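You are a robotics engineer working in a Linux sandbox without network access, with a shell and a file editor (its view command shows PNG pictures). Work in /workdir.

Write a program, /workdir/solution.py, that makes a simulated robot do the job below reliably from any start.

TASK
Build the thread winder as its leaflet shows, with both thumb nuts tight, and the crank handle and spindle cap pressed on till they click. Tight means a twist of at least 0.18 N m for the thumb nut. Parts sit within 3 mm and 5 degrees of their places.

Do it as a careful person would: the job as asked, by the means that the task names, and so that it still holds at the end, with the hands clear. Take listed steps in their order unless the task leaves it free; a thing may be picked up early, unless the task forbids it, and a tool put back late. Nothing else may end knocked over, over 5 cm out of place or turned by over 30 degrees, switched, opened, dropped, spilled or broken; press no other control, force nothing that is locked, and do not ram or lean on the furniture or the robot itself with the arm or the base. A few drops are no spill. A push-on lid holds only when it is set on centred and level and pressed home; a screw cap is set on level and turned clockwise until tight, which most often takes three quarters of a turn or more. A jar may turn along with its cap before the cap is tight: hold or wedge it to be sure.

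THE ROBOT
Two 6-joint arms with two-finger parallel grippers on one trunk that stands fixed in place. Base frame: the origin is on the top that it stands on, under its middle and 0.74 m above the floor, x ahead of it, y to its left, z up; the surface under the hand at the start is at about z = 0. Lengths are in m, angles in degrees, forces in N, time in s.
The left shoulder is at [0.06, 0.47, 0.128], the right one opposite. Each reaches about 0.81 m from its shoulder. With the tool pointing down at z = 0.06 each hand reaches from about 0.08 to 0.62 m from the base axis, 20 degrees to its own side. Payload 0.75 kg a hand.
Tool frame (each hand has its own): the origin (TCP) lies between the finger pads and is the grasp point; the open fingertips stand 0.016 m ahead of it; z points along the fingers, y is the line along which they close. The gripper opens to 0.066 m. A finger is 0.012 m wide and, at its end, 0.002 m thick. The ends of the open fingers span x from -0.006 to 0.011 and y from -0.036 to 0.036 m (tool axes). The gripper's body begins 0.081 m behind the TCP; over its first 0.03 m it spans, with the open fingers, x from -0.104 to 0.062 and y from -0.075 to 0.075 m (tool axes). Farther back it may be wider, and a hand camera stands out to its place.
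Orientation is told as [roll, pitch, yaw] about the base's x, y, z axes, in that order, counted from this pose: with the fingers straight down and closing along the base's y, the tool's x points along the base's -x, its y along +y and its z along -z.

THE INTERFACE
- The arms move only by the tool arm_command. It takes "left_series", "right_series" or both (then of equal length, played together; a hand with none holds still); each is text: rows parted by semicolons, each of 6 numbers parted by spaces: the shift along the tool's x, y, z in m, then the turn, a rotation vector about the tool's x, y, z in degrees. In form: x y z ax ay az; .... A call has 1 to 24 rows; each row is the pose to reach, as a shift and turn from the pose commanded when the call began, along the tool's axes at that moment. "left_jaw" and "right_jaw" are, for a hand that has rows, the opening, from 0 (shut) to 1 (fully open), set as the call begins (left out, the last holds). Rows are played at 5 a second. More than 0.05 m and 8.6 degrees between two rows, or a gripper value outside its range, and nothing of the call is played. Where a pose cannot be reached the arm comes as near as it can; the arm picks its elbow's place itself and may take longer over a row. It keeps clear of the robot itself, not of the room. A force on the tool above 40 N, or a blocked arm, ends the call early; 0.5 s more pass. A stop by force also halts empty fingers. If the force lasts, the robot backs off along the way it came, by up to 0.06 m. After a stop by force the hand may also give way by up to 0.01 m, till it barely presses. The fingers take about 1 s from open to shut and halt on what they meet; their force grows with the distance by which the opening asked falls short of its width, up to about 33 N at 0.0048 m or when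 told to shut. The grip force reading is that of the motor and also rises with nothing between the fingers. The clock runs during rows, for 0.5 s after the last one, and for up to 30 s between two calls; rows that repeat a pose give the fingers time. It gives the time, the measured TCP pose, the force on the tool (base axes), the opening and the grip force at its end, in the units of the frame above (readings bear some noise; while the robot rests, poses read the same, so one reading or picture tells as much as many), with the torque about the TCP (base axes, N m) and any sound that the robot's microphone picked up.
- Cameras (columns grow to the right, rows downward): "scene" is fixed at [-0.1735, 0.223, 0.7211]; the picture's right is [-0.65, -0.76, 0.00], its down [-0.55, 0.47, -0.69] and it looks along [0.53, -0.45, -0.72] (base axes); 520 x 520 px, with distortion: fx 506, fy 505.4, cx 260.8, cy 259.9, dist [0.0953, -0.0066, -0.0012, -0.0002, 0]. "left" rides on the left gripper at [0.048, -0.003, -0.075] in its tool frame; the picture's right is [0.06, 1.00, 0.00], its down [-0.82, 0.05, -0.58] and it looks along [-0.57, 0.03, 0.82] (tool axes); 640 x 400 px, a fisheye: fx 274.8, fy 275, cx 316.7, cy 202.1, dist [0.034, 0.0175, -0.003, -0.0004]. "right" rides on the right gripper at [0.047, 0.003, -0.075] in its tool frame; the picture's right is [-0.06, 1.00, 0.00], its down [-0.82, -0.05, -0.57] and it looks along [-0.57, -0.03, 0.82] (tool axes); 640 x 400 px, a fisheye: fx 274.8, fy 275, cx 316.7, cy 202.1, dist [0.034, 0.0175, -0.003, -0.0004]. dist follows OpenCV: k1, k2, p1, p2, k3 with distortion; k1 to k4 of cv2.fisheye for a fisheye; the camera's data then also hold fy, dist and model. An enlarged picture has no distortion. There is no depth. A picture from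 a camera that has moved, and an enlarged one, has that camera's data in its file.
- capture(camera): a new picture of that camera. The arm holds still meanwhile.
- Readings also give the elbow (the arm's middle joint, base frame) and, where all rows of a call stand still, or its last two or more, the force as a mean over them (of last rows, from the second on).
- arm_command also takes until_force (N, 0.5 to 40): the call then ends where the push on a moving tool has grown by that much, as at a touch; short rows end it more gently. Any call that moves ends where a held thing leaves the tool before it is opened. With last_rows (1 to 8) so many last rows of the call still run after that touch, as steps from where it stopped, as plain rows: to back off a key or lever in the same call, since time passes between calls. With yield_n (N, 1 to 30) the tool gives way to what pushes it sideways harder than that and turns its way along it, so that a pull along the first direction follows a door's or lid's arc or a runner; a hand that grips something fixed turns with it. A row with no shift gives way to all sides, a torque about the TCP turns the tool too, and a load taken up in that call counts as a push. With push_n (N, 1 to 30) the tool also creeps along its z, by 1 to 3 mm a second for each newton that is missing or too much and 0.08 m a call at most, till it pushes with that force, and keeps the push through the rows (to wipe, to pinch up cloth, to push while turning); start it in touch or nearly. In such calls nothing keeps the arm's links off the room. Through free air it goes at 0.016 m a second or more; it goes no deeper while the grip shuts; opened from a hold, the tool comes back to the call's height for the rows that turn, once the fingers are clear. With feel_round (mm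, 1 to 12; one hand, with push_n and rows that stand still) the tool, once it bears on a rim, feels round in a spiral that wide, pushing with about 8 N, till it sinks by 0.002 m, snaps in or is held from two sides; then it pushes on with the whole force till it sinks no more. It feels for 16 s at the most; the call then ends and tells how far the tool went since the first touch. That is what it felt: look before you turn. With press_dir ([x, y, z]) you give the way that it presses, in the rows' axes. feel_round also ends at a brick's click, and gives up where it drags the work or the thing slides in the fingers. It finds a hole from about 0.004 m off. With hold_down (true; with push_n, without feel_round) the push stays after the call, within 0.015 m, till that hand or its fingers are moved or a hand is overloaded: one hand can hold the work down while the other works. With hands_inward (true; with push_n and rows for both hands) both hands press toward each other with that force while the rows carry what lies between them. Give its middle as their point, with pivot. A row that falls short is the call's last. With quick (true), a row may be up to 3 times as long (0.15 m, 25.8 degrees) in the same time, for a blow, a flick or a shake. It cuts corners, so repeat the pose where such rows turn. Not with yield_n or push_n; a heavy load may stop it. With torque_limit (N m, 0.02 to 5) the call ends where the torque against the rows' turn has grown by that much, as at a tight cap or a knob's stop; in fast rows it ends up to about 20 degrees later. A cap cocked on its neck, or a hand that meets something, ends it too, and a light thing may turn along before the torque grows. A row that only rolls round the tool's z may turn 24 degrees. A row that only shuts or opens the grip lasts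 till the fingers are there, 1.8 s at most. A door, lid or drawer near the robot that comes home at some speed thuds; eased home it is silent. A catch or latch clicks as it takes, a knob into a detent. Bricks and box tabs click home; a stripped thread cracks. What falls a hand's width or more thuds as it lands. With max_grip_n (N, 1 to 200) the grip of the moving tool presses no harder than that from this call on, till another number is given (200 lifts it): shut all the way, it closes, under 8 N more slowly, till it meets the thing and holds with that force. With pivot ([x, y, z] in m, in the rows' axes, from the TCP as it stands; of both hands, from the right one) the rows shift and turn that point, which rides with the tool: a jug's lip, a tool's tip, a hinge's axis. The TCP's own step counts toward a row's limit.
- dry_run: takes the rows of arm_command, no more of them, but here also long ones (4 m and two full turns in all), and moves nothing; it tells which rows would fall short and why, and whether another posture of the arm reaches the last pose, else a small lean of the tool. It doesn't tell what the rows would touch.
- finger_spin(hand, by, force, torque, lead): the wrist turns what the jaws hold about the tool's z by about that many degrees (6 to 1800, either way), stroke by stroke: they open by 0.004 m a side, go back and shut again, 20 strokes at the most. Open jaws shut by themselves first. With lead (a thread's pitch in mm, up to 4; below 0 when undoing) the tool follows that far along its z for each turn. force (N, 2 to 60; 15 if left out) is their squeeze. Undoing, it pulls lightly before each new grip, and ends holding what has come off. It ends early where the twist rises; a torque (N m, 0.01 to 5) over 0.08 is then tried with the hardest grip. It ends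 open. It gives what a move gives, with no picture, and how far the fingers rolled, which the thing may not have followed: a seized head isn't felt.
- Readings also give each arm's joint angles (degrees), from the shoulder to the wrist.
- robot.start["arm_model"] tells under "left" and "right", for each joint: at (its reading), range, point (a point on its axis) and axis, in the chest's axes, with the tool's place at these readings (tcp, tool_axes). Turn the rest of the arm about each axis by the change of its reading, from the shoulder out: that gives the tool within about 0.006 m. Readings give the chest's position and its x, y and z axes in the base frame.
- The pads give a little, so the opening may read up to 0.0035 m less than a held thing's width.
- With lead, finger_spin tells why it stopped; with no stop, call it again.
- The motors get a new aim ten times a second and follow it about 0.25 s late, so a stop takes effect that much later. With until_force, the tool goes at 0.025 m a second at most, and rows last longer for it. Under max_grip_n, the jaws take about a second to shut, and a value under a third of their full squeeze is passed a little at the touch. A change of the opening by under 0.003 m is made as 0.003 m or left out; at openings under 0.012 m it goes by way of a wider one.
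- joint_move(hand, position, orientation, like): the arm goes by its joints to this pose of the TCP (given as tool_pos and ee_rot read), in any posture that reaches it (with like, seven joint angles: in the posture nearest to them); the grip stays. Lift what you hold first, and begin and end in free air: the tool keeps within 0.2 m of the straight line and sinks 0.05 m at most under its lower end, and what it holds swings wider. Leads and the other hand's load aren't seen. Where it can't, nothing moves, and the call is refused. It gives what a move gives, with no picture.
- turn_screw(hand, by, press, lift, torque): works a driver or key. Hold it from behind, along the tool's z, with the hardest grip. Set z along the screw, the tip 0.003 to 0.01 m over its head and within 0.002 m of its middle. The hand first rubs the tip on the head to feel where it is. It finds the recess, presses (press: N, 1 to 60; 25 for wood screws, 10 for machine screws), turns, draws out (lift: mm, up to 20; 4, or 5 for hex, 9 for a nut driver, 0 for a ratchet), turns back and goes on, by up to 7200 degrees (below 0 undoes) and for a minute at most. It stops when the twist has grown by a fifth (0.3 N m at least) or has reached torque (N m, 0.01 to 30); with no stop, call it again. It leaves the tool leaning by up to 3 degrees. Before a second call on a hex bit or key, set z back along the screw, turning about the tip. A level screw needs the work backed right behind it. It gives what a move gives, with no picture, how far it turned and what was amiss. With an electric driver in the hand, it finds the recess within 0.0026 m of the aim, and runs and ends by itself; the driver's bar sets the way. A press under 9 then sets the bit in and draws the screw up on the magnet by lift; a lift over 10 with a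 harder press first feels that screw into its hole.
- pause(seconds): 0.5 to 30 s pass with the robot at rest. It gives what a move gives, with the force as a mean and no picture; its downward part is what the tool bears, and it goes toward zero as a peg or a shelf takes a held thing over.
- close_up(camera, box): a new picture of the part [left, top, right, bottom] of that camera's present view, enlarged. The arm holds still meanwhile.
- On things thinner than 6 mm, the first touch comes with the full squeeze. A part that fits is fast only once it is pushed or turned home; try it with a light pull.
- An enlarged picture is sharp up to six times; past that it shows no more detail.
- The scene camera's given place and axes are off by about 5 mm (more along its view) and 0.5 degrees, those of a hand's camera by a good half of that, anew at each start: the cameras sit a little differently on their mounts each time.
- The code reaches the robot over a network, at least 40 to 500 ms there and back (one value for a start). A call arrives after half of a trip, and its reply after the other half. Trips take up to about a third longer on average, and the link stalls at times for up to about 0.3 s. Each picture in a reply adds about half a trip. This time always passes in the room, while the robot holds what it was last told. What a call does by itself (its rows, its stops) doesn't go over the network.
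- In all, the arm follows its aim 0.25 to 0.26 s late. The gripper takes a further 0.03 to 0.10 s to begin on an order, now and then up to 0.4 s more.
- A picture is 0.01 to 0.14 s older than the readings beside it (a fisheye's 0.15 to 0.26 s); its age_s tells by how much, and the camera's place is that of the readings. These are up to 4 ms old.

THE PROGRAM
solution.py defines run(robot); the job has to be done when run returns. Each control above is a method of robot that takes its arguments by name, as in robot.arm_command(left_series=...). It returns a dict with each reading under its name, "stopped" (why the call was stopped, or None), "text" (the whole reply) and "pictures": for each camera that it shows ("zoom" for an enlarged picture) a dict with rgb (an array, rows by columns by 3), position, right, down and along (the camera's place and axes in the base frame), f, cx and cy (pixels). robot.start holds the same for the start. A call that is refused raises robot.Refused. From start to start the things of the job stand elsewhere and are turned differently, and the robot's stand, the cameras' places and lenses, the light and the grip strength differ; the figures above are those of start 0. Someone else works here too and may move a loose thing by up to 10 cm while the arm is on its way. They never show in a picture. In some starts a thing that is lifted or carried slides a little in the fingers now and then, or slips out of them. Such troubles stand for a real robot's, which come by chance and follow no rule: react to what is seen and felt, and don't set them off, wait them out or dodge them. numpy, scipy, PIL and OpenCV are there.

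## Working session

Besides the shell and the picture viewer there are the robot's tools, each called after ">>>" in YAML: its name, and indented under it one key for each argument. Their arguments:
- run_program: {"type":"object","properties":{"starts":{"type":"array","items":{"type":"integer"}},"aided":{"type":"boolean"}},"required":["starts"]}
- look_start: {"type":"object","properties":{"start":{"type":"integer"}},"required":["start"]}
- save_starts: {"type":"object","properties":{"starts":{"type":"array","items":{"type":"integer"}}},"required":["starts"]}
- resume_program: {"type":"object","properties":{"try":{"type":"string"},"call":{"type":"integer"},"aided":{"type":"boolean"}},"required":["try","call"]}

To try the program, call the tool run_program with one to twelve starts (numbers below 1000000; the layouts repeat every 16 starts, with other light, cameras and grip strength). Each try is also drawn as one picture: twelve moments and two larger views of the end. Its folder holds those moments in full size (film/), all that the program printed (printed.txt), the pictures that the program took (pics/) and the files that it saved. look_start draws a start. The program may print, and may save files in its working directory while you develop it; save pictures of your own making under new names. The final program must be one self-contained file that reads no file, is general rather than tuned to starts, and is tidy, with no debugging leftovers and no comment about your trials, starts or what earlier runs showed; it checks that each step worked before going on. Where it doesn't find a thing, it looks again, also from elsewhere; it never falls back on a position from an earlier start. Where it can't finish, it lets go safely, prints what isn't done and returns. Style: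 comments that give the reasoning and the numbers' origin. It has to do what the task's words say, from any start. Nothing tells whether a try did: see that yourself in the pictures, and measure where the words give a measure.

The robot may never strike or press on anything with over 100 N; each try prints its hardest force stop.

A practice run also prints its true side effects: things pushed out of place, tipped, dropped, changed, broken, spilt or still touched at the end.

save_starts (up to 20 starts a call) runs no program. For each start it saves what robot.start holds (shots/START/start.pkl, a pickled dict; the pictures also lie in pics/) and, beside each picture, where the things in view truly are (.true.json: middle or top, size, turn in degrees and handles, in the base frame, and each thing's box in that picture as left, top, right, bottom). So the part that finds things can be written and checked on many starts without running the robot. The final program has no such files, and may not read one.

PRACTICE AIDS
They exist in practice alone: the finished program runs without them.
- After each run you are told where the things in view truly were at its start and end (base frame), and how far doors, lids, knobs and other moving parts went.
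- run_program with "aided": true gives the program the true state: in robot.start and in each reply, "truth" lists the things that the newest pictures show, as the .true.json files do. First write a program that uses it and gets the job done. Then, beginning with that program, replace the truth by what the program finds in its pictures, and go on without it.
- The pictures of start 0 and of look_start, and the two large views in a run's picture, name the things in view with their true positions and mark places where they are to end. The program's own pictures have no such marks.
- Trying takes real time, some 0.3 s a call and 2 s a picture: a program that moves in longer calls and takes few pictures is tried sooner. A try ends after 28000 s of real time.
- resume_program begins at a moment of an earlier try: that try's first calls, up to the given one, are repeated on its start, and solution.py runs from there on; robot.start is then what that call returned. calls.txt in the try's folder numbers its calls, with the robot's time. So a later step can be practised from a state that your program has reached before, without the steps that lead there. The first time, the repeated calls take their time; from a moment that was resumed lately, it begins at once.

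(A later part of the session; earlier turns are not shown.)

>>> run_program:
  starts: [236,237,238,239,240,241,242,243,244,245,246,247]
  aided: false

```text
start 236: the program ran to its end; ended at 1962 s after 1106 calls; force stops 0; side effects: none; picture: runs/067_start236/film.png
truly, at the start (base frame, m): winder base middle [0.266, -0.23, 0.033], turned -94.0 degrees; large red gear middle [0.241, -0.007, 0.026], turned -88.0 degrees; white gear middle [0.389, -0.048, 0.006], turned -110.0 degrees; green spindle gear middle [0.49, 0.038, 0.05], turned -101.0 degrees; bridge plate middle [0.378, -0.206, 0.014], turned -90.0 degrees; spacer sleeve middle [0.427, 0.041, 0.009], turned -68.0 degrees; spacer sleeve middle [0.379, 0.023, 0.009], turned -102.0 degrees; empty yellow core middle [0.267, -0.426, 0.031], turned -62.0 degrees; thread guide middle [0.409, -0.416, 0.036], turned -82.0 degrees; tension disc middle [0.456, -0.273, 0.005], turned -86.0 degrees; tension disc middle [0.454, -0.409, 0.005], turned -111.0 degrees; teal thread spool middle [0.368, -0.529, 0.046], turned -53.0 degrees; thumb nut middle [0.44, -0.152, 0.007], turned 74.0 degrees; thumb nut middle [0.46, -0.214, 0.007], turned 92.0 degrees; crank handle middle [0.21, -0.443, 0.019], turned -111.0 degrees; spindle cap middle [0.32, -0.458, 0.008], turned 103.0 degrees
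truly, at the end (base frame, m): winder base middle [0.266, -0.23, 0.033], turned -94.0 degrees; large red gear middle [0.271, -0.148, 0.044], turned -86.0 degrees; white gear middle [0.268, -0.207, 0.024], turned 97.0 degrees; green spindle gear middle [0.265, -0.25, 0.068], turned -108.0 degrees; bridge plate middle [0.268, -0.19, 0.037], turned -94.0 degrees; spacer sleeve middle [0.262, -0.288, 0.024], turned -67.0 degrees; spacer sleeve middle [0.275, -0.093, 0.024], turned 75.0 degrees; empty yellow core middle [0.265, -0.25, 0.076], turned -20.0 degrees; thread guide middle [0.218, -0.317, 0.052], turned 85.0 degrees; tension disc middle [0.221, -0.36, 0.03], turned 31.0 degrees; tension disc middle [0.221, -0.359, 0.021], turned -158.0 degrees; teal thread spool middle [0.288, -0.356, 0.062], turned -11.0 degrees; thumb nut middle [0.275, -0.093, 0.047], turned 171.0 degrees; thumb nut middle [0.262, -0.288, 0.047], turned -39.0 degrees; crank handle middle [0.273, -0.129, 0.078], turned -94.0 degrees; spindle cap middle [0.265, -0.25, 0.116], turned 145.0 degrees
sleeve: the sleeve has shifted too far in the fingers

start 237: the program ran to its end; ended at 1953 s after 1020 calls; force stops 0; side effects: none; picture: runs/067_start237/film.png
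truly, at the start (base frame, m): winder base middle [0.238, -0.231, 0.033], turned -71.0 degrees; large red gear middle [0.166, 0.026, 0.026], turned -108.0 degrees; white gear middle [0.36, -0.019, 0.006], turned -83.0 degrees; green spindle gear middle [0.474, 0.068, 0.05], turned -108.0 degrees; bridge plate middle [0.39, -0.185, 0.014], turned -90.0 degrees; spacer sleeve middle [0.356, 0.064, 0.009], turned -107.0 degrees; spacer sleeve middle [0.417, -0.026, 0.009], turned -87.0 degrees; empty yellow core middle [0.282, -0.432, 0.031], turned -65.0 degrees; thread guide middle [0.458, -0.405, 0.036], turned -102.0 degrees; tension disc middle [0.456, -0.28, 0.005], turned -92.0 degrees; tension disc middle [0.343, -0.469, 0.005], turned -123.0 degrees; teal thread spool middle [0.419, -0.482, 0.046], turned -94.0 degrees; thumb nut middle [0.462, -0.157, 0.007], turned 85.0 degrees; thumb nut middle [0.408, -0.326, 0.007], turned 73.0 degrees; crank handle middle [0.203, -0.469, 0.019], turned -88.0 degrees; spindle cap middle [0.376, -0.415, 0.008], turned 77.0 degrees
truly, at the end (base frame, m): winder base middle [0.238, -0.231, 0.033], turned -71.0 degrees; large red gear middle [0.212, -0.153, 0.044], turned -49.0 degrees; white gear middle [0.231, -0.21, 0.024], turned -150.0 degrees; green spindle gear middle [0.244, -0.25, 0.068], turned -86.0 degrees; bridge plate middle [0.225, -0.194, 0.037], turned -72.0 degrees; spacer sleeve middle [0.194, -0.101, 0.024], turned 152.0 degrees; spacer sleeve middle [0.256, -0.286, 0.024], turned -30.0 degrees; empty yellow core middle [0.245, -0.25, 0.076], turned -32.0 degrees; thread guide middle [0.227, -0.33, 0.052], turned -71.0 degrees; tension disc middle [0.246, -0.368, 0.03], turned 122.0 degrees; tension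 disc middle [0.246, -0.368, 0.021], turned -148.0 degrees; teal thread spool middle [0.307, -0.339, 0.062], turned -61.0 degrees; thumb nut middle [0.256, -0.286, 0.047], turned -26.0 degrees; thumb nut middle [0.194, -0.101, 0.047], turned 128.0 degrees; crank handle middle [0.206, -0.135, 0.078], turned -72.0 degrees; spindle cap middle [0.244, -0.25, 0.116], turned 126.0 degrees

start 238: the program ran to its end; ended at 1696 s after 956 calls; force stops 0; side effects: none; picture: runs/067_start238/film.png
truly, at the start (base frame, m): winder base middle [0.223, -0.222, 0.033], turned -103.0 degrees; large red gear middle [0.141, 0.027, 0.026], turned -102.0 degrees; white gear middle [0.291, 0.028, 0.006], turned -59.0 degrees; green spindle gear middle [0.426, 0.08, 0.05], turned -72.0 degrees; bridge plate middle [0.381, -0.194, 0.014], turned -81.0 degrees; spacer sleeve middle [0.391, 0.011, 0.009], turned -83.0 degrees; spacer sleeve middle [0.454, -0.058, 0.009], turned -92.0 degrees; empty yellow core middle [0.258, -0.429, 0.031], turned -71.0 degrees; thread guide middle [0.379, -0.451, 0.036], turned -114.0 degrees; tension disc middle [0.455, -0.293, 0.005], turned -94.0 degrees; tension disc middle [0.459, -0.244, 0.005], turned -93.0 degrees; teal thread spool middle [0.371, -0.363, 0.046], turned -81.0 degrees; thumb nut middle [0.456, -0.139, 0.007], turned 99.0 degrees; thumb nut middle [0.452, -0.192, 0.007], turned 85.0 degrees; crank handle middle [0.183, -0.458, 0.019], turned -95.0 degrees; spindle cap middle [0.278, -0.532, 0.008], turned 88.0 degrees
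truly, at the end (base frame, m): winder base middle [0.223, -0.222, 0.033], turned -103.0 degrees; large red gear middle [0.242, -0.141, 0.044], turned -66.0 degrees; white gear middle [0.228, -0.2, 0.024], turned 133.0 degrees; green spindle gear middle [0.218, -0.241, 0.068], turned -59.0 degrees; bridge plate middle [0.232, -0.183, 0.037], turned -103.0 degrees; spacer sleeve middle [0.254, -0.088, 0.024], turned 83.0 degrees; spacer sleeve middle [0.21, -0.277, 0.024], turned -34.0 degrees; empty yellow core middle [0.219, -0.241, 0.076], turned -40.0 degrees; thread guide middle [0.162, -0.3, 0.052], turned -102.0 degrees; tension disc middle [0.158, -0.342, 0.021], turned 143.0 degrees; tension disc middle [0.158, -0.342, 0.03], turned 88.0 degrees; teal thread spool middle [0.224, -0.349, 0.062], turned -65.0 degrees; thumb nut middle [0.21, -0.278, 0.047], turned -45.0 degrees; thumb nut middle [0.254, -0.088, 0.047], turned -1.0 degrees; crank handle middle [0.246, -0.123, 0.078], turned -103.0 degrees; spindle cap middle [0.218, -0.241, 0.116], turned 180.0 degrees

start 239: the program ran to its end; ended at 1987 s after 1097 calls; force stops 0; side effects: none; picture: runs/067_start239/film.png
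truly, at the start (base frame, m): winder base middle [0.22, -0.219, 0.033], turned -108.0 degrees; large red gear middle [0.243, 0.033, 0.026], turned -104.0 degrees; white gear middle [0.39, -0.024, 0.006], turned -99.0 degrees; green spindle gear middle [0.407, 0.046, 0.05], turned -103.0 degrees; bridge plate middle [0.376, -0.251, 0.014], turned -85.0 degrees; spacer sleeve middle [0.473, 0.024, 0.009], turned -89.0 degrees; spacer sleeve middle [0.455, -0.077, 0.009], turned -91.0 degrees; empty yellow core middle [0.233, -0.422, 0.031], turned -68.0 degrees; thread guide middle [0.354, -0.437, 0.036], turned -98.0 degrees; tension disc middle [0.454, -0.264, 0.005], turned -79.0 degrees; tension disc middle [0.455, -0.315, 0.005], turned -86.0 degrees; teal thread spool middle [0.411, -0.42, 0.046], turned -95.0 degrees; thumb nut middle [0.382, -0.094, 0.007], turned 115.0 degrees; thumb nut middle [0.44, -0.123, 0.007], turned 108.0 degrees; crank handle middle [0.204, -0.497, 0.019], turned -76.0 degrees; spindle cap middle [0.33, -0.489, 0.008], turned 66.0 degrees
truly, at the end (base frame, m): winder base middle [0.22, -0.219, 0.033], turned -108.0 degrees; large red gear middle [0.245, -0.141, 0.044], turned -112.0 degrees; white gear middle [0.227, -0.198, 0.024], turned 103.0 degrees; green spindle gear middle [0.214, -0.238, 0.068], turned -92.0 degrees; bridge plate middle [0.232, -0.181, 0.037], turned -108.0 degrees; spacer sleeve middle [0.202, -0.274, 0.024], turned -91.0 degrees; spacer sleeve middle [0.262, -0.089, 0.024], turned -109.0 degrees; empty yellow core middle [0.214, -0.238, 0.076], turned -26.0 degrees; thread guide middle [0.152, -0.292, 0.052], turned -106.0 degrees; tension disc middle [0.145, -0.334, 0.021], turned 82.0 degrees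; tension disc middle [0.145, -0.334, 0.03], turned -133.0 degrees; teal thread spool middle [0.21, -0.347, 0.062], turned -54.0 degrees; thumb nut middle [0.262, -0.089, 0.047], turned 21.0 degrees; thumb nut middle [0.202, -0.274, 0.047], turned 58.0 degrees; crank handle middle [0.251, -0.123, 0.078], turned -108.0 degrees; spindle cap middle [0.214, -0.238, 0.116], turned -132.0 degrees
bridge: the bridge slipped out of the fingers

start 240: the program ran to its end; ended at 1751 s after 1021 calls; force stops 0; side effects: none; picture: runs/067_start240/film.png
truly, at the start (base frame, m): winder base middle [0.246, -0.223, 0.033], turned -101.0 degrees; large red gear middle [0.157, 0.03, 0.026], turned -95.0 degrees; white gear middle [0.327, 0.009, 0.006], turned -65.0 degrees; green spindle gear middle [0.442, 0.055, 0.05], turned -77.0 degrees; bridge plate middle [0.389, -0.218, 0.014], turned -87.0 degrees; spacer sleeve middle [0.363, -0.074, 0.009], turned -73.0 degrees; spacer sleeve middle [0.388, 0.004, 0.009], turned -67.0 degrees; empty yellow core middle [0.266, -0.422, 0.031], turned -99.0 degrees; thread guide middle [0.365, -0.382, 0.036], turned -119.0 degrees; tension disc middle [0.454, -0.262, 0.005], turned -91.0 degrees; tension disc middle [0.375, -0.466, 0.005], turned -123.0 degrees; teal thread spool middle [0.452, -0.486, 0.046], turned -101.0 degrees; thumb nut middle [0.411, -0.051, 0.007], turned 81.0 degrees; thumb nut middle [0.452, -0.197, 0.007], turned 90.0 degrees; crank handle middle [0.217, -0.508, 0.019], turned -63.0 degrees; spindle cap middle [0.197, -0.446, 0.008], turned 108.0 degrees
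truly, at the end (base frame, m): winder base middle [0.246, -0.223, 0.033], turned -101.0 degrees; large red gear middle [0.262, -0.141, 0.044], turned -47.0 degrees; white gear middle [0.251, -0.2, 0.024], turned 134.0 degrees; green spindle gear middle [0.243, -0.242, 0.068], turned -87.0 degrees; bridge plate middle [0.254, -0.183, 0.037], turned -102.0 degrees; spacer sleeve middle [0.273, -0.089, 0.024], turned -56.0 degrees; spacer sleeve middle [0.235, -0.28, 0.024], turned -52.0 degrees; empty yellow core middle [0.243, -0.242, 0.076], turned -67.0 degrees; thread guide middle [0.188, -0.302, 0.052], turned 80.0 degrees; tension disc middle [0.185, -0.345, 0.03], turned 76.0 degrees; tension disc middle [0.185, -0.345, 0.021], turned 75.0 degrees; teal thread spool middle [0.251, -0.35, 0.062], turned -25.0 degrees; thumb nut middle [0.273, -0.088, 0.047], turned 33.0 degrees; thumb nut middle [0.235, -0.279, 0.047], turned -31.0 degrees; crank handle middle [0.266, -0.123, 0.078], turned -102.0 degrees; spindle cap middle [0.243, -0.242, 0.116], turned 129.0 degrees

start 241: the program ran to its end; ended at 1859 s after 1006 calls; force stops 0; side effects: none; picture: runs/067_start241/film.png
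truly, at the start (base frame, m): winder base middle [0.232, -0.229, 0.033], turned -86.0 degrees; large red gear middle [0.237, 0.024, 0.026], turned -104.0 degrees; white gear middle [0.374, 0.034, 0.006], turned -97.0 degrees; green spindle gear middle [0.447, 0.041, 0.05], turned -57.0 degrees; bridge plate middle [0.355, -0.206, 0.014], turned -91.0 degrees; spacer sleeve middle [0.372, -0.061, 0.009], turned -96.0 degrees; spacer sleeve middle [0.453, -0.026, 0.009], turned -95.0 degrees; empty yellow core middle [0.388, -0.411, 0.031], turned -66.0 degrees; thread guide middle [0.329, -0.429, 0.036], turned -60.0 degrees; tension disc middle [0.393, -0.352, 0.005], turned -89.0 degrees; tension disc middle [0.439, -0.303, 0.005], turned -105.0 degrees; teal thread spool middle [0.34, -0.535, 0.046], turned -123.0 degrees; thumb nut middle [0.414, -0.104, 0.007], turned 96.0 degrees; thumb nut middle [0.456, -0.207, 0.007], turned 106.0 degrees; crank handle middle [0.115, -0.337, 0.019], turned -62.0 degrees; spindle cap middle [0.262, -0.494, 0.008], turned 117.0 degrees
truly, at the end (base frame, m): winder base middle [0.232, -0.229, 0.033], turned -86.0 degrees; large red gear middle [0.226, -0.147, 0.044], turned -123.0 degrees; white gear middle [0.231, -0.207, 0.024], turned 128.0 degrees; green spindle gear middle [0.233, -0.249, 0.068], turned -71.0 degrees; bridge plate middle [0.23, -0.189, 0.037], turned -86.0 degrees; spacer sleeve middle [0.222, -0.092, 0.024], turned -60.0 degrees; spacer sleeve middle [0.236, -0.287, 0.024], turned -77.0 degrees; empty yellow core middle [0.234, -0.249, 0.076], turned -30.0 degrees; thread guide middle [0.197, -0.322, 0.052], turned 94.0 degrees; tension disc middle [0.206, -0.363, 0.021], turned -128.0 degrees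; tension disc middle [0.206, -0.364, 0.03], turned 172.0 degrees; teal thread spool middle [0.271, -0.351, 0.062], turned -72.0 degrees; thumb nut middle [0.222, -0.093, 0.047], turned 51.0 degrees; thumb nut middle [0.236, -0.287, 0.047], turned -6.0 degrees; crank handle middle [0.225, -0.128, 0.078], turned -86.0 degrees; spindle cap middle [0.233, -0.249, 0.116], turned 155.0 degrees
crank: the crank is not where it should be

start 242: the program ran to its end; ended at 1881 s after 1096 calls; force stops 0; side effects: none; picture: runs/067_start242/film.png
truly, at the start (base frame, m): winder base middle [0.25, -0.224, 0.033], turned -82.0 degrees; large red gear middle [0.239, 0.011, 0.026], turned -89.0 degrees; white gear middle [0.361, 0.005, 0.006], turned -87.0 degrees; green spindle gear middle [0.431, 0.036, 0.05], turned -97.0 degrees; bridge plate middle [0.38, -0.154, 0.014], turned -91.0 degrees; spacer sleeve middle [0.442, -0.032, 0.009], turned -100.0 degrees; spacer sleeve middle [0.473, -0.086, 0.009], turned -97.0 degrees; empty yellow core middle [0.316, -0.421, 0.031], turned -110.0 degrees; thread guide middle [0.34, -0.495, 0.036], turned -82.0 degrees; tension disc middle [0.395, -0.373, 0.005], turned -95.0 degrees; tension disc middle [0.432, -0.313, 0.005], turned -97.0 degrees; teal thread spool middle [0.464, -0.412, 0.046], turned -82.0 degrees; thumb nut middle [0.468, -0.125, 0.007], turned 88.0 degrees; thumb nut middle [0.457, -0.194, 0.007], turned 104.0 degrees; crank handle middle [0.197, -0.502, 0.019], turned -86.0 degrees; spindle cap middle [0.263, -0.466, 0.008], turned 91.0 degrees
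truly, at the end (base frame, m): winder base middle [0.25, -0.224, 0.033], turned -81.0 degrees; large red gear middle [0.238, -0.142, 0.044], turned -103.0 degrees; white gear middle [0.247, -0.202, 0.024], turned 110.0 degrees; green spindle gear middle [0.253, -0.244, 0.068], turned -95.0 degrees; bridge plate middle [0.244, -0.185, 0.037], turned -81.0 degrees; spacer sleeve middle [0.23, -0.089, 0.024], turned 164.0 degrees; spacer sleeve middle [0.258, -0.281, 0.024], turned -89.0 degrees; empty yellow core middle [0.254, -0.244, 0.076], turned -71.0 degrees; thread guide middle [0.222, -0.32, 0.052], turned 99.0 degrees; tension disc middle [0.235, -0.36, 0.021], turned 138.0 degrees; tension disc middle [0.235, -0.36, 0.03], turned -179.0 degrees; teal thread spool middle [0.299, -0.342, 0.062], turned -13.0 degrees; thumb nut middle [0.259, -0.281, 0.047], turned -34.0 degrees; thumb nut middle [0.229, -0.089, 0.047], turned -58.0 degrees; crank handle middle [0.235, -0.124, 0.078], turned -82.0 degrees; spindle cap middle [0.253, -0.244, 0.116], turned 152.0 degrees
bridge: the bridge slipped out of the fingers

start 243: the program ran to its end; ended at 1553 s after 945 calls; force stops 0; side effects: none; picture: runs/067_start243/film.png
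truly, at the start (base frame, m): winder base middle [0.243, -0.222, 0.033], turned -79.0 degrees; large red gear middle [0.212, 0.0, 0.026], turned -92.0 degrees; white gear middle [0.326, 0.007, 0.006], turned -70.0 degrees; green spindle gear middle [0.463, 0.077, 0.05], turned -59.0 degrees; bridge plate middle [0.399, -0.163, 0.014], turned -88.0 degrees; spacer sleeve middle [0.443, 0.008, 0.009], turned -127.0 degrees; spacer sleeve middle [0.478, -0.071, 0.009], turned -88.0 degrees; empty yellow core middle [0.194, -0.469, 0.031], turned -69.0 degrees; thread guide middle [0.409, -0.462, 0.036], turned -76.0 degrees; tension disc middle [0.467, -0.251, 0.005], turned -77.0 degrees; tension disc middle [0.469, -0.402, 0.005], turned -98.0 degrees; teal thread spool middle [0.379, -0.342, 0.046], turned -54.0 degrees; thumb nut middle [0.464, -0.15, 0.007], turned 81.0 degrees; thumb nut middle [0.472, -0.197, 0.007], turned 87.0 degrees; crank handle middle [0.339, -0.505, 0.019], turned -125.0 degrees; spindle cap middle [0.315, -0.43, 0.008], turned 52.0 degrees
truly, at the end (base frame, m): winder base middle [0.243, -0.222, 0.033], turned -79.0 degrees; large red gear middle [0.228, -0.14, 0.044], turned -101.0 degrees; white gear middle [0.239, -0.199, 0.024], turned 157.0 degrees; green spindle gear middle [0.247, -0.241, 0.068], turned -65.0 degrees; bridge plate middle [0.236, -0.182, 0.037], turned -80.0 degrees; spacer sleeve middle [0.218, -0.087, 0.024], turned 78.0 degrees; spacer sleeve middle [0.254, -0.278, 0.024], turned -3.0 degrees; empty yellow core middle [0.247, -0.241, 0.076], turned -14.0 degrees; thread guide middle [0.219, -0.318, 0.052], turned -79.0 degrees; tension disc middle [0.233, -0.359, 0.021], turned -96.0 degrees; tension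 disc middle [0.233, -0.358, 0.03], turned 62.0 degrees; teal thread spool middle [0.296, -0.338, 0.062], turned -43.0 degrees; thumb nut middle [0.218, -0.087, 0.047], turned -84.0 degrees; thumb nut middle [0.254, -0.278, 0.047], turned -4.0 degrees; crank handle middle [0.225, -0.122, 0.078], turned -80.0 degrees; spindle cap middle [0.247, -0.241, 0.116], turned 138.0 degrees

start 244: the program ran to its end; ended at 1668 s after 1028 calls; force stops 0; side effects: none; picture: runs/067_start244/film.png
truly, at the start (base frame, m): winder base middle [0.259, -0.235, 0.033], turned -95.0 degrees; large red gear middle [0.213, -0.01, 0.026], turned -105.0 degrees; white gear middle [0.388, 0.006, 0.006], turned -82.0 degrees; green spindle gear middle [0.469, 0.069, 0.05], turned -88.0 degrees; bridge plate middle [0.389, -0.2, 0.014], turned -86.0 degrees; spacer sleeve middle [0.453, -0.009, 0.009], turned -83.0 degrees; spacer sleeve middle [0.33, -0.028, 0.009], turned -56.0 degrees; empty yellow core middle [0.294, -0.457, 0.031], turned -91.0 degrees; thread guide middle [0.421, -0.404, 0.036], turned -55.0 degrees; tension disc middle [0.374, -0.357, 0.005], turned -105.0 degrees; tension disc middle [0.45, -0.34, 0.005], turned -96.0 degrees; teal thread spool middle [0.401, -0.487, 0.046], turned -80.0 degrees; thumb nut middle [0.453, -0.119, 0.007], turned 92.0 degrees; thumb nut middle [0.462, -0.188, 0.007], turned 88.0 degrees; crank handle middle [0.229, -0.479, 0.019], turned -70.0 degrees; spindle cap middle [0.365, -0.413, 0.008], turned 80.0 degrees
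truly, at the end (base frame, m): winder base middle [0.259, -0.235, 0.033], turned -95.0 degrees; large red gear middle [0.266, -0.153, 0.044], turned -116.0 degrees; white gear middle [0.261, -0.213, 0.024], turned 119.0 degrees; green spindle gear middle [0.257, -0.255, 0.068], turned -79.0 degrees; bridge plate middle [0.263, -0.195, 0.037], turned -95.0 degrees; spacer sleeve middle [0.254, -0.293, 0.024], turned -86.0 degrees; spacer sleeve middle [0.27, -0.099, 0.024], turned -30.0 degrees; empty yellow core middle [0.257, -0.255, 0.076], turned -50.0 degrees; thread guide middle [0.21, -0.321, 0.052], turned 86.0 degrees; tension disc middle [0.213, -0.364, 0.021], turned -119.0 degrees; tension disc middle [0.213, -0.364, 0.03], turned -9.0 degrees; teal thread spool middle [0.279, -0.361, 0.062], turned -54.0 degrees; thumb nut middle [0.271, -0.099, 0.047], turned -83.0 degrees; thumb nut middle [0.254, -0.293, 0.047], turned -20.0 degrees; crank handle middle [0.268, -0.134, 0.078], turned -96.0 degrees; spindle cap middle [0.257, -0.255, 0.116], turned 121.0 degrees

start 245: the program ran to its end; ended at 1835 s after 1015 calls; force stops 0; side effects: none; picture: runs/067_start245/film.png
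truly, at the start (base frame, m): winder base middle [0.238, -0.232, 0.033], turned -95.0 degrees; large red gear middle [0.231, 0.021, 0.026], turned -97.0 degrees; white gear middle [0.389, -0.024, 0.006], turned -114.0 degrees; green spindle gear middle [0.373, 0.077, 0.05], turned -86.0 degrees; bridge plate middle [0.372, -0.196, 0.014], turned -92.0 degrees; spacer sleeve middle [0.461, -0.011, 0.009], turned -93.0 degrees; spacer sleeve middle [0.323, 0.022, 0.009], turned -103.0 degrees; empty yellow core middle [0.256, -0.452, 0.031], turned -92.0 degrees; thread guide middle [0.353, -0.374, 0.036], turned -102.0 degrees; tension disc middle [0.44, -0.289, 0.005], turned -81.0 degrees; tension disc middle [0.383, -0.458, 0.005], turned -112.0 degrees; teal thread spool middle [0.411, -0.403, 0.046], turned -93.0 degrees; thumb nut middle [0.459, -0.131, 0.007], turned 92.0 degrees; thumb nut middle [0.448, -0.219, 0.007], turned 93.0 degrees; crank handle middle [0.186, -0.486, 0.019], turned -117.0 degrees; spindle cap middle [0.3, -0.507, 0.008], turned 79.0 degrees
truly, at the end (base frame, m): winder base middle [0.238, -0.232, 0.033], turned -95.0 degrees; large red gear middle [0.245, -0.15, 0.044], turned -102.0 degrees; white gear middle [0.24, -0.21, 0.024], turned 96.0 degrees; green spindle gear middle [0.236, -0.252, 0.068], turned -109.0 degrees; bridge plate middle [0.241, -0.193, 0.037], turned -95.0 degrees; spacer sleeve middle [0.233, -0.29, 0.024], turned -25.0 degrees; spacer sleeve middle [0.25, -0.096, 0.024], turned -91.0 degrees; empty yellow core middle [0.237, -0.252, 0.076], turned -51.0 degrees; thread guide middle [0.189, -0.318, 0.052], turned -96.0 degrees; tension disc middle [0.191, -0.36, 0.03], turned 125.0 degrees; tension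 disc middle [0.191, -0.361, 0.021], turned 154.0 degrees; teal thread spool middle [0.258, -0.358, 0.062], turned -83.0 degrees; thumb nut middle [0.233, -0.29, 0.047], turned -14.0 degrees; thumb nut middle [0.25, -0.096, 0.047], turned -46.0 degrees; crank handle middle [0.247, -0.131, 0.078], turned -95.0 degrees; spindle cap middle [0.236, -0.252, 0.116], turned 154.0 degrees
sleeve: the sleeve is not where it should be

start 246: the program ran to its end; ended at 1861 s after 970 calls; force stops 0; side effects: none; picture: runs/067_start246/film.png
truly, at the start (base frame, m): winder base middle [0.231, -0.203, 0.033], turned -85.0 degrees; large red gear middle [0.151, 0.032, 0.026], turned -123.0 degrees; white gear middle [0.28, 0.025, 0.006], turned -119.0 degrees; green spindle gear middle [0.435, 0.04, 0.05], turned -94.0 degrees; bridge plate middle [0.374, -0.184, 0.014], turned -102.0 degrees; spacer sleeve middle [0.346, 0.045, 0.009], turned -96.0 degrees; spacer sleeve middle [0.431, -0.034, 0.009], turned -112.0 degrees; empty yellow core middle [0.317, -0.399, 0.031], turned -97.0 degrees; thread guide middle [0.338, -0.446, 0.036], turned -77.0 degrees; tension disc middle [0.463, -0.259, 0.005], turned -92.0 degrees; tension disc middle [0.374, -0.392, 0.005], turned -104.0 degrees; teal thread spool middle [0.438, -0.442, 0.046], turned -123.0 degrees; thumb nut middle [0.462, -0.142, 0.007], turned 88.0 degrees; thumb nut middle [0.448, -0.211, 0.007], turned 96.0 degrees; crank handle middle [0.191, -0.436, 0.019], turned -101.0 degrees; spindle cap middle [0.264, -0.438, 0.008], turned 64.0 degrees
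truly, at the end (base frame, m): winder base middle [0.231, -0.204, 0.033], turned -85.0 degrees; large red gear middle [0.224, -0.121, 0.044], turned -62.0 degrees; white gear middle [0.229, -0.181, 0.024], turned 83.0 degrees; green spindle gear middle [0.233, -0.223, 0.068], turned -99.0 degrees; bridge plate middle [0.228, -0.164, 0.037], turned -85.0 degrees; spacer sleeve middle [0.219, -0.067, 0.024], turned 173.0 degrees; spacer sleeve middle [0.236, -0.261, 0.024], turned -93.0 degrees; empty yellow core middle [0.233, -0.223, 0.076], turned -18.0 degrees; thread guide middle [0.197, -0.297, 0.052], turned 96.0 degrees; tension disc middle [0.207, -0.338, 0.03], turned 92.0 degrees; tension disc middle [0.206, -0.338, 0.021], turned -68.0 degrees; teal thread spool middle [0.271, -0.324, 0.062], turned -88.0 degrees; thumb nut middle [0.236, -0.261, 0.047], turned -24.0 degrees; thumb nut middle [0.219, -0.067, 0.047], turned -129.0 degrees; crank handle middle [0.222, -0.103, 0.078], turned -84.0 degrees; spindle cap middle [0.233, -0.223, 0.116], turned 99.0 degrees
sleeve: the sleeve is not where it should be

start 247: the program ran to its end; ended at 1611 s after 969 calls; force stops 0; side effects: none; picture: runs/067_start247/film.png
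truly, at the start (base frame, m): winder base middle [0.221, -0.215, 0.033], turned -75.0 degrees; large red gear middle [0.196, 0.023, 0.026], turned -99.0 degrees; white gear middle [0.336, 0.014, 0.006], turned -100.0 degrees; green spindle gear middle [0.446, 0.086, 0.05], turned -78.0 degrees; bridge plate middle [0.385, -0.201, 0.014], turned -99.0 degrees; spacer sleeve middle [0.433, -0.039, 0.009], turned -102.0 degrees; spacer sleeve middle [0.396, -0.051, 0.009], turned -99.0 degrees; empty yellow core middle [0.414, -0.406, 0.031], turned -93.0 degrees; thread guide middle [0.339, -0.451, 0.036], turned -107.0 degrees; tension disc middle [0.395, -0.347, 0.005], turned -113.0 degrees; tension disc middle [0.463, -0.389, 0.005], turned -82.0 degrees; teal thread spool middle [0.43, -0.473, 0.046], turned -95.0 degrees; thumb nut middle [0.456, -0.149, 0.007], turned 75.0 degrees; thumb nut middle [0.46, -0.206, 0.007], turned 76.0 degrees; crank handle middle [0.226, -0.44, 0.019], turned -76.0 degrees; spindle cap middle [0.296, -0.492, 0.008], turned 86.0 degrees
truly, at the end (base frame, m): winder base middle [0.221, -0.215, 0.033], turned -75.0 degrees; large red gear middle [0.2, -0.135, 0.044], turned -113.0 degrees; white gear middle [0.216, -0.193, 0.024], turned 116.0 degrees; green spindle gear middle [0.226, -0.234, 0.068], turned -62.0 degrees; bridge plate middle [0.211, -0.176, 0.037], turned -75.0 degrees; spacer sleeve middle [0.236, -0.27, 0.024], turned -73.0 degrees; spacer sleeve middle [0.186, -0.082, 0.024], turned -40.0 degrees; empty yellow core middle [0.226, -0.234, 0.076], turned -124.0 degrees; thread guide middle [0.203, -0.313, 0.052], turned -76.0 degrees; tension disc middle [0.22, -0.352, 0.021], turned -144.0 degrees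; tension disc middle [0.22, -0.352, 0.03], turned -173.0 degrees; teal thread spool middle [0.282, -0.328, 0.062], turned -66.0 degrees; thumb nut middle [0.186, -0.083, 0.047], turned -169.0 degrees; thumb nut middle [0.236, -0.271, 0.047], turned -26.0 degrees; crank handle middle [0.196, -0.117, 0.078], turned -78.0 degrees; spindle cap middle [0.226, -0.234, 0.116], turned 85.0 degrees
thumb nut: the thumb nut slipped out of the fingers
```

```bash
cd /workdir; cmp solution.py dev/solution_065.py && cmp solution.py runs/067_start247/solution.py && echo "same as tested"; grep -n "^import\|^from" solution.py; grep -nE "open\(|pickle|truth|log\(|snap\(|# dev|imwrite|imread|sleep|TODO" solution.py; grep -niE "#.*(start [0-9]|trial|earlier run|debug)" solution.py; awk 'length>120' solution.py | wc -l; python3 /tmp/unused.py; sed -n 1,32p solution.py; cat runs/06[57]_start*/printed.txt | sort | uniq -c
```

```text
same as tested
11:import cv2
12:import numpy as np
13:from numpy.linalg import inv
14:from scipy.spatial import ConvexHull
15:from scipy.spatial.transform import Rotation
606:        light = np.log(cv2.GaussianBlur(view.rgb.astype(np.float32), (0, 0), 0.7) + 8)
0
undefined []
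unused globals []
"""Builds the thread winder in the order of its leaflet.

The arm's readings are off by degrees, while the bores leave some tenths of a millimetre, so
everything is measured with the hand's camera: edge models of the base and of the parts are fitted
to its pictures. Views of the base calibrate the joints, each part is measured again in the fingers,
and only the last centimetres are driven by the readings.

Lengths are in mm and angles in radians, unless said otherwise; a pose is a 4 x 4 matrix. A part's
origin is the middle of its underside. Sizes were measured in enlarged pictures of the parts.
"""
import cv2
import numpy as np
from numpy.linalg import inv
from scipy.spatial import ConvexHull
from scipy.spatial.transform import Rotation

DEG = np.pi / 180
UP = np.array([0.0, 0.0, 1.0])
DOWN = np.diag([-1.0, 1.0, -1.0])  # the tool's axes at zero roll, pitch and yaw


class Trouble(Exception):
    """A step that could not be done or confirmed."""


# ---------------------------------------------------------------- geometry

def frame(axes=np.eye(3), at=(0, 0, 0)):
    pose = np.eye(4)
    pose[:3, :3], pose[:3, 3] = axes, at
    return pose

      2 bridge: the bridge slipped out of the fingers
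      1 crank: the crank is not where it should be
      2 sleeve: the sleeve has shifted too far in the fingers
      2 sleeve: the sleeve is not where it should be
      1 tension disc: the tension disc slipped out of the fingers
      2 thumb nut: the thumb nut slipped out of the fingers
      1 white gear: the white gear is not where it should be
```

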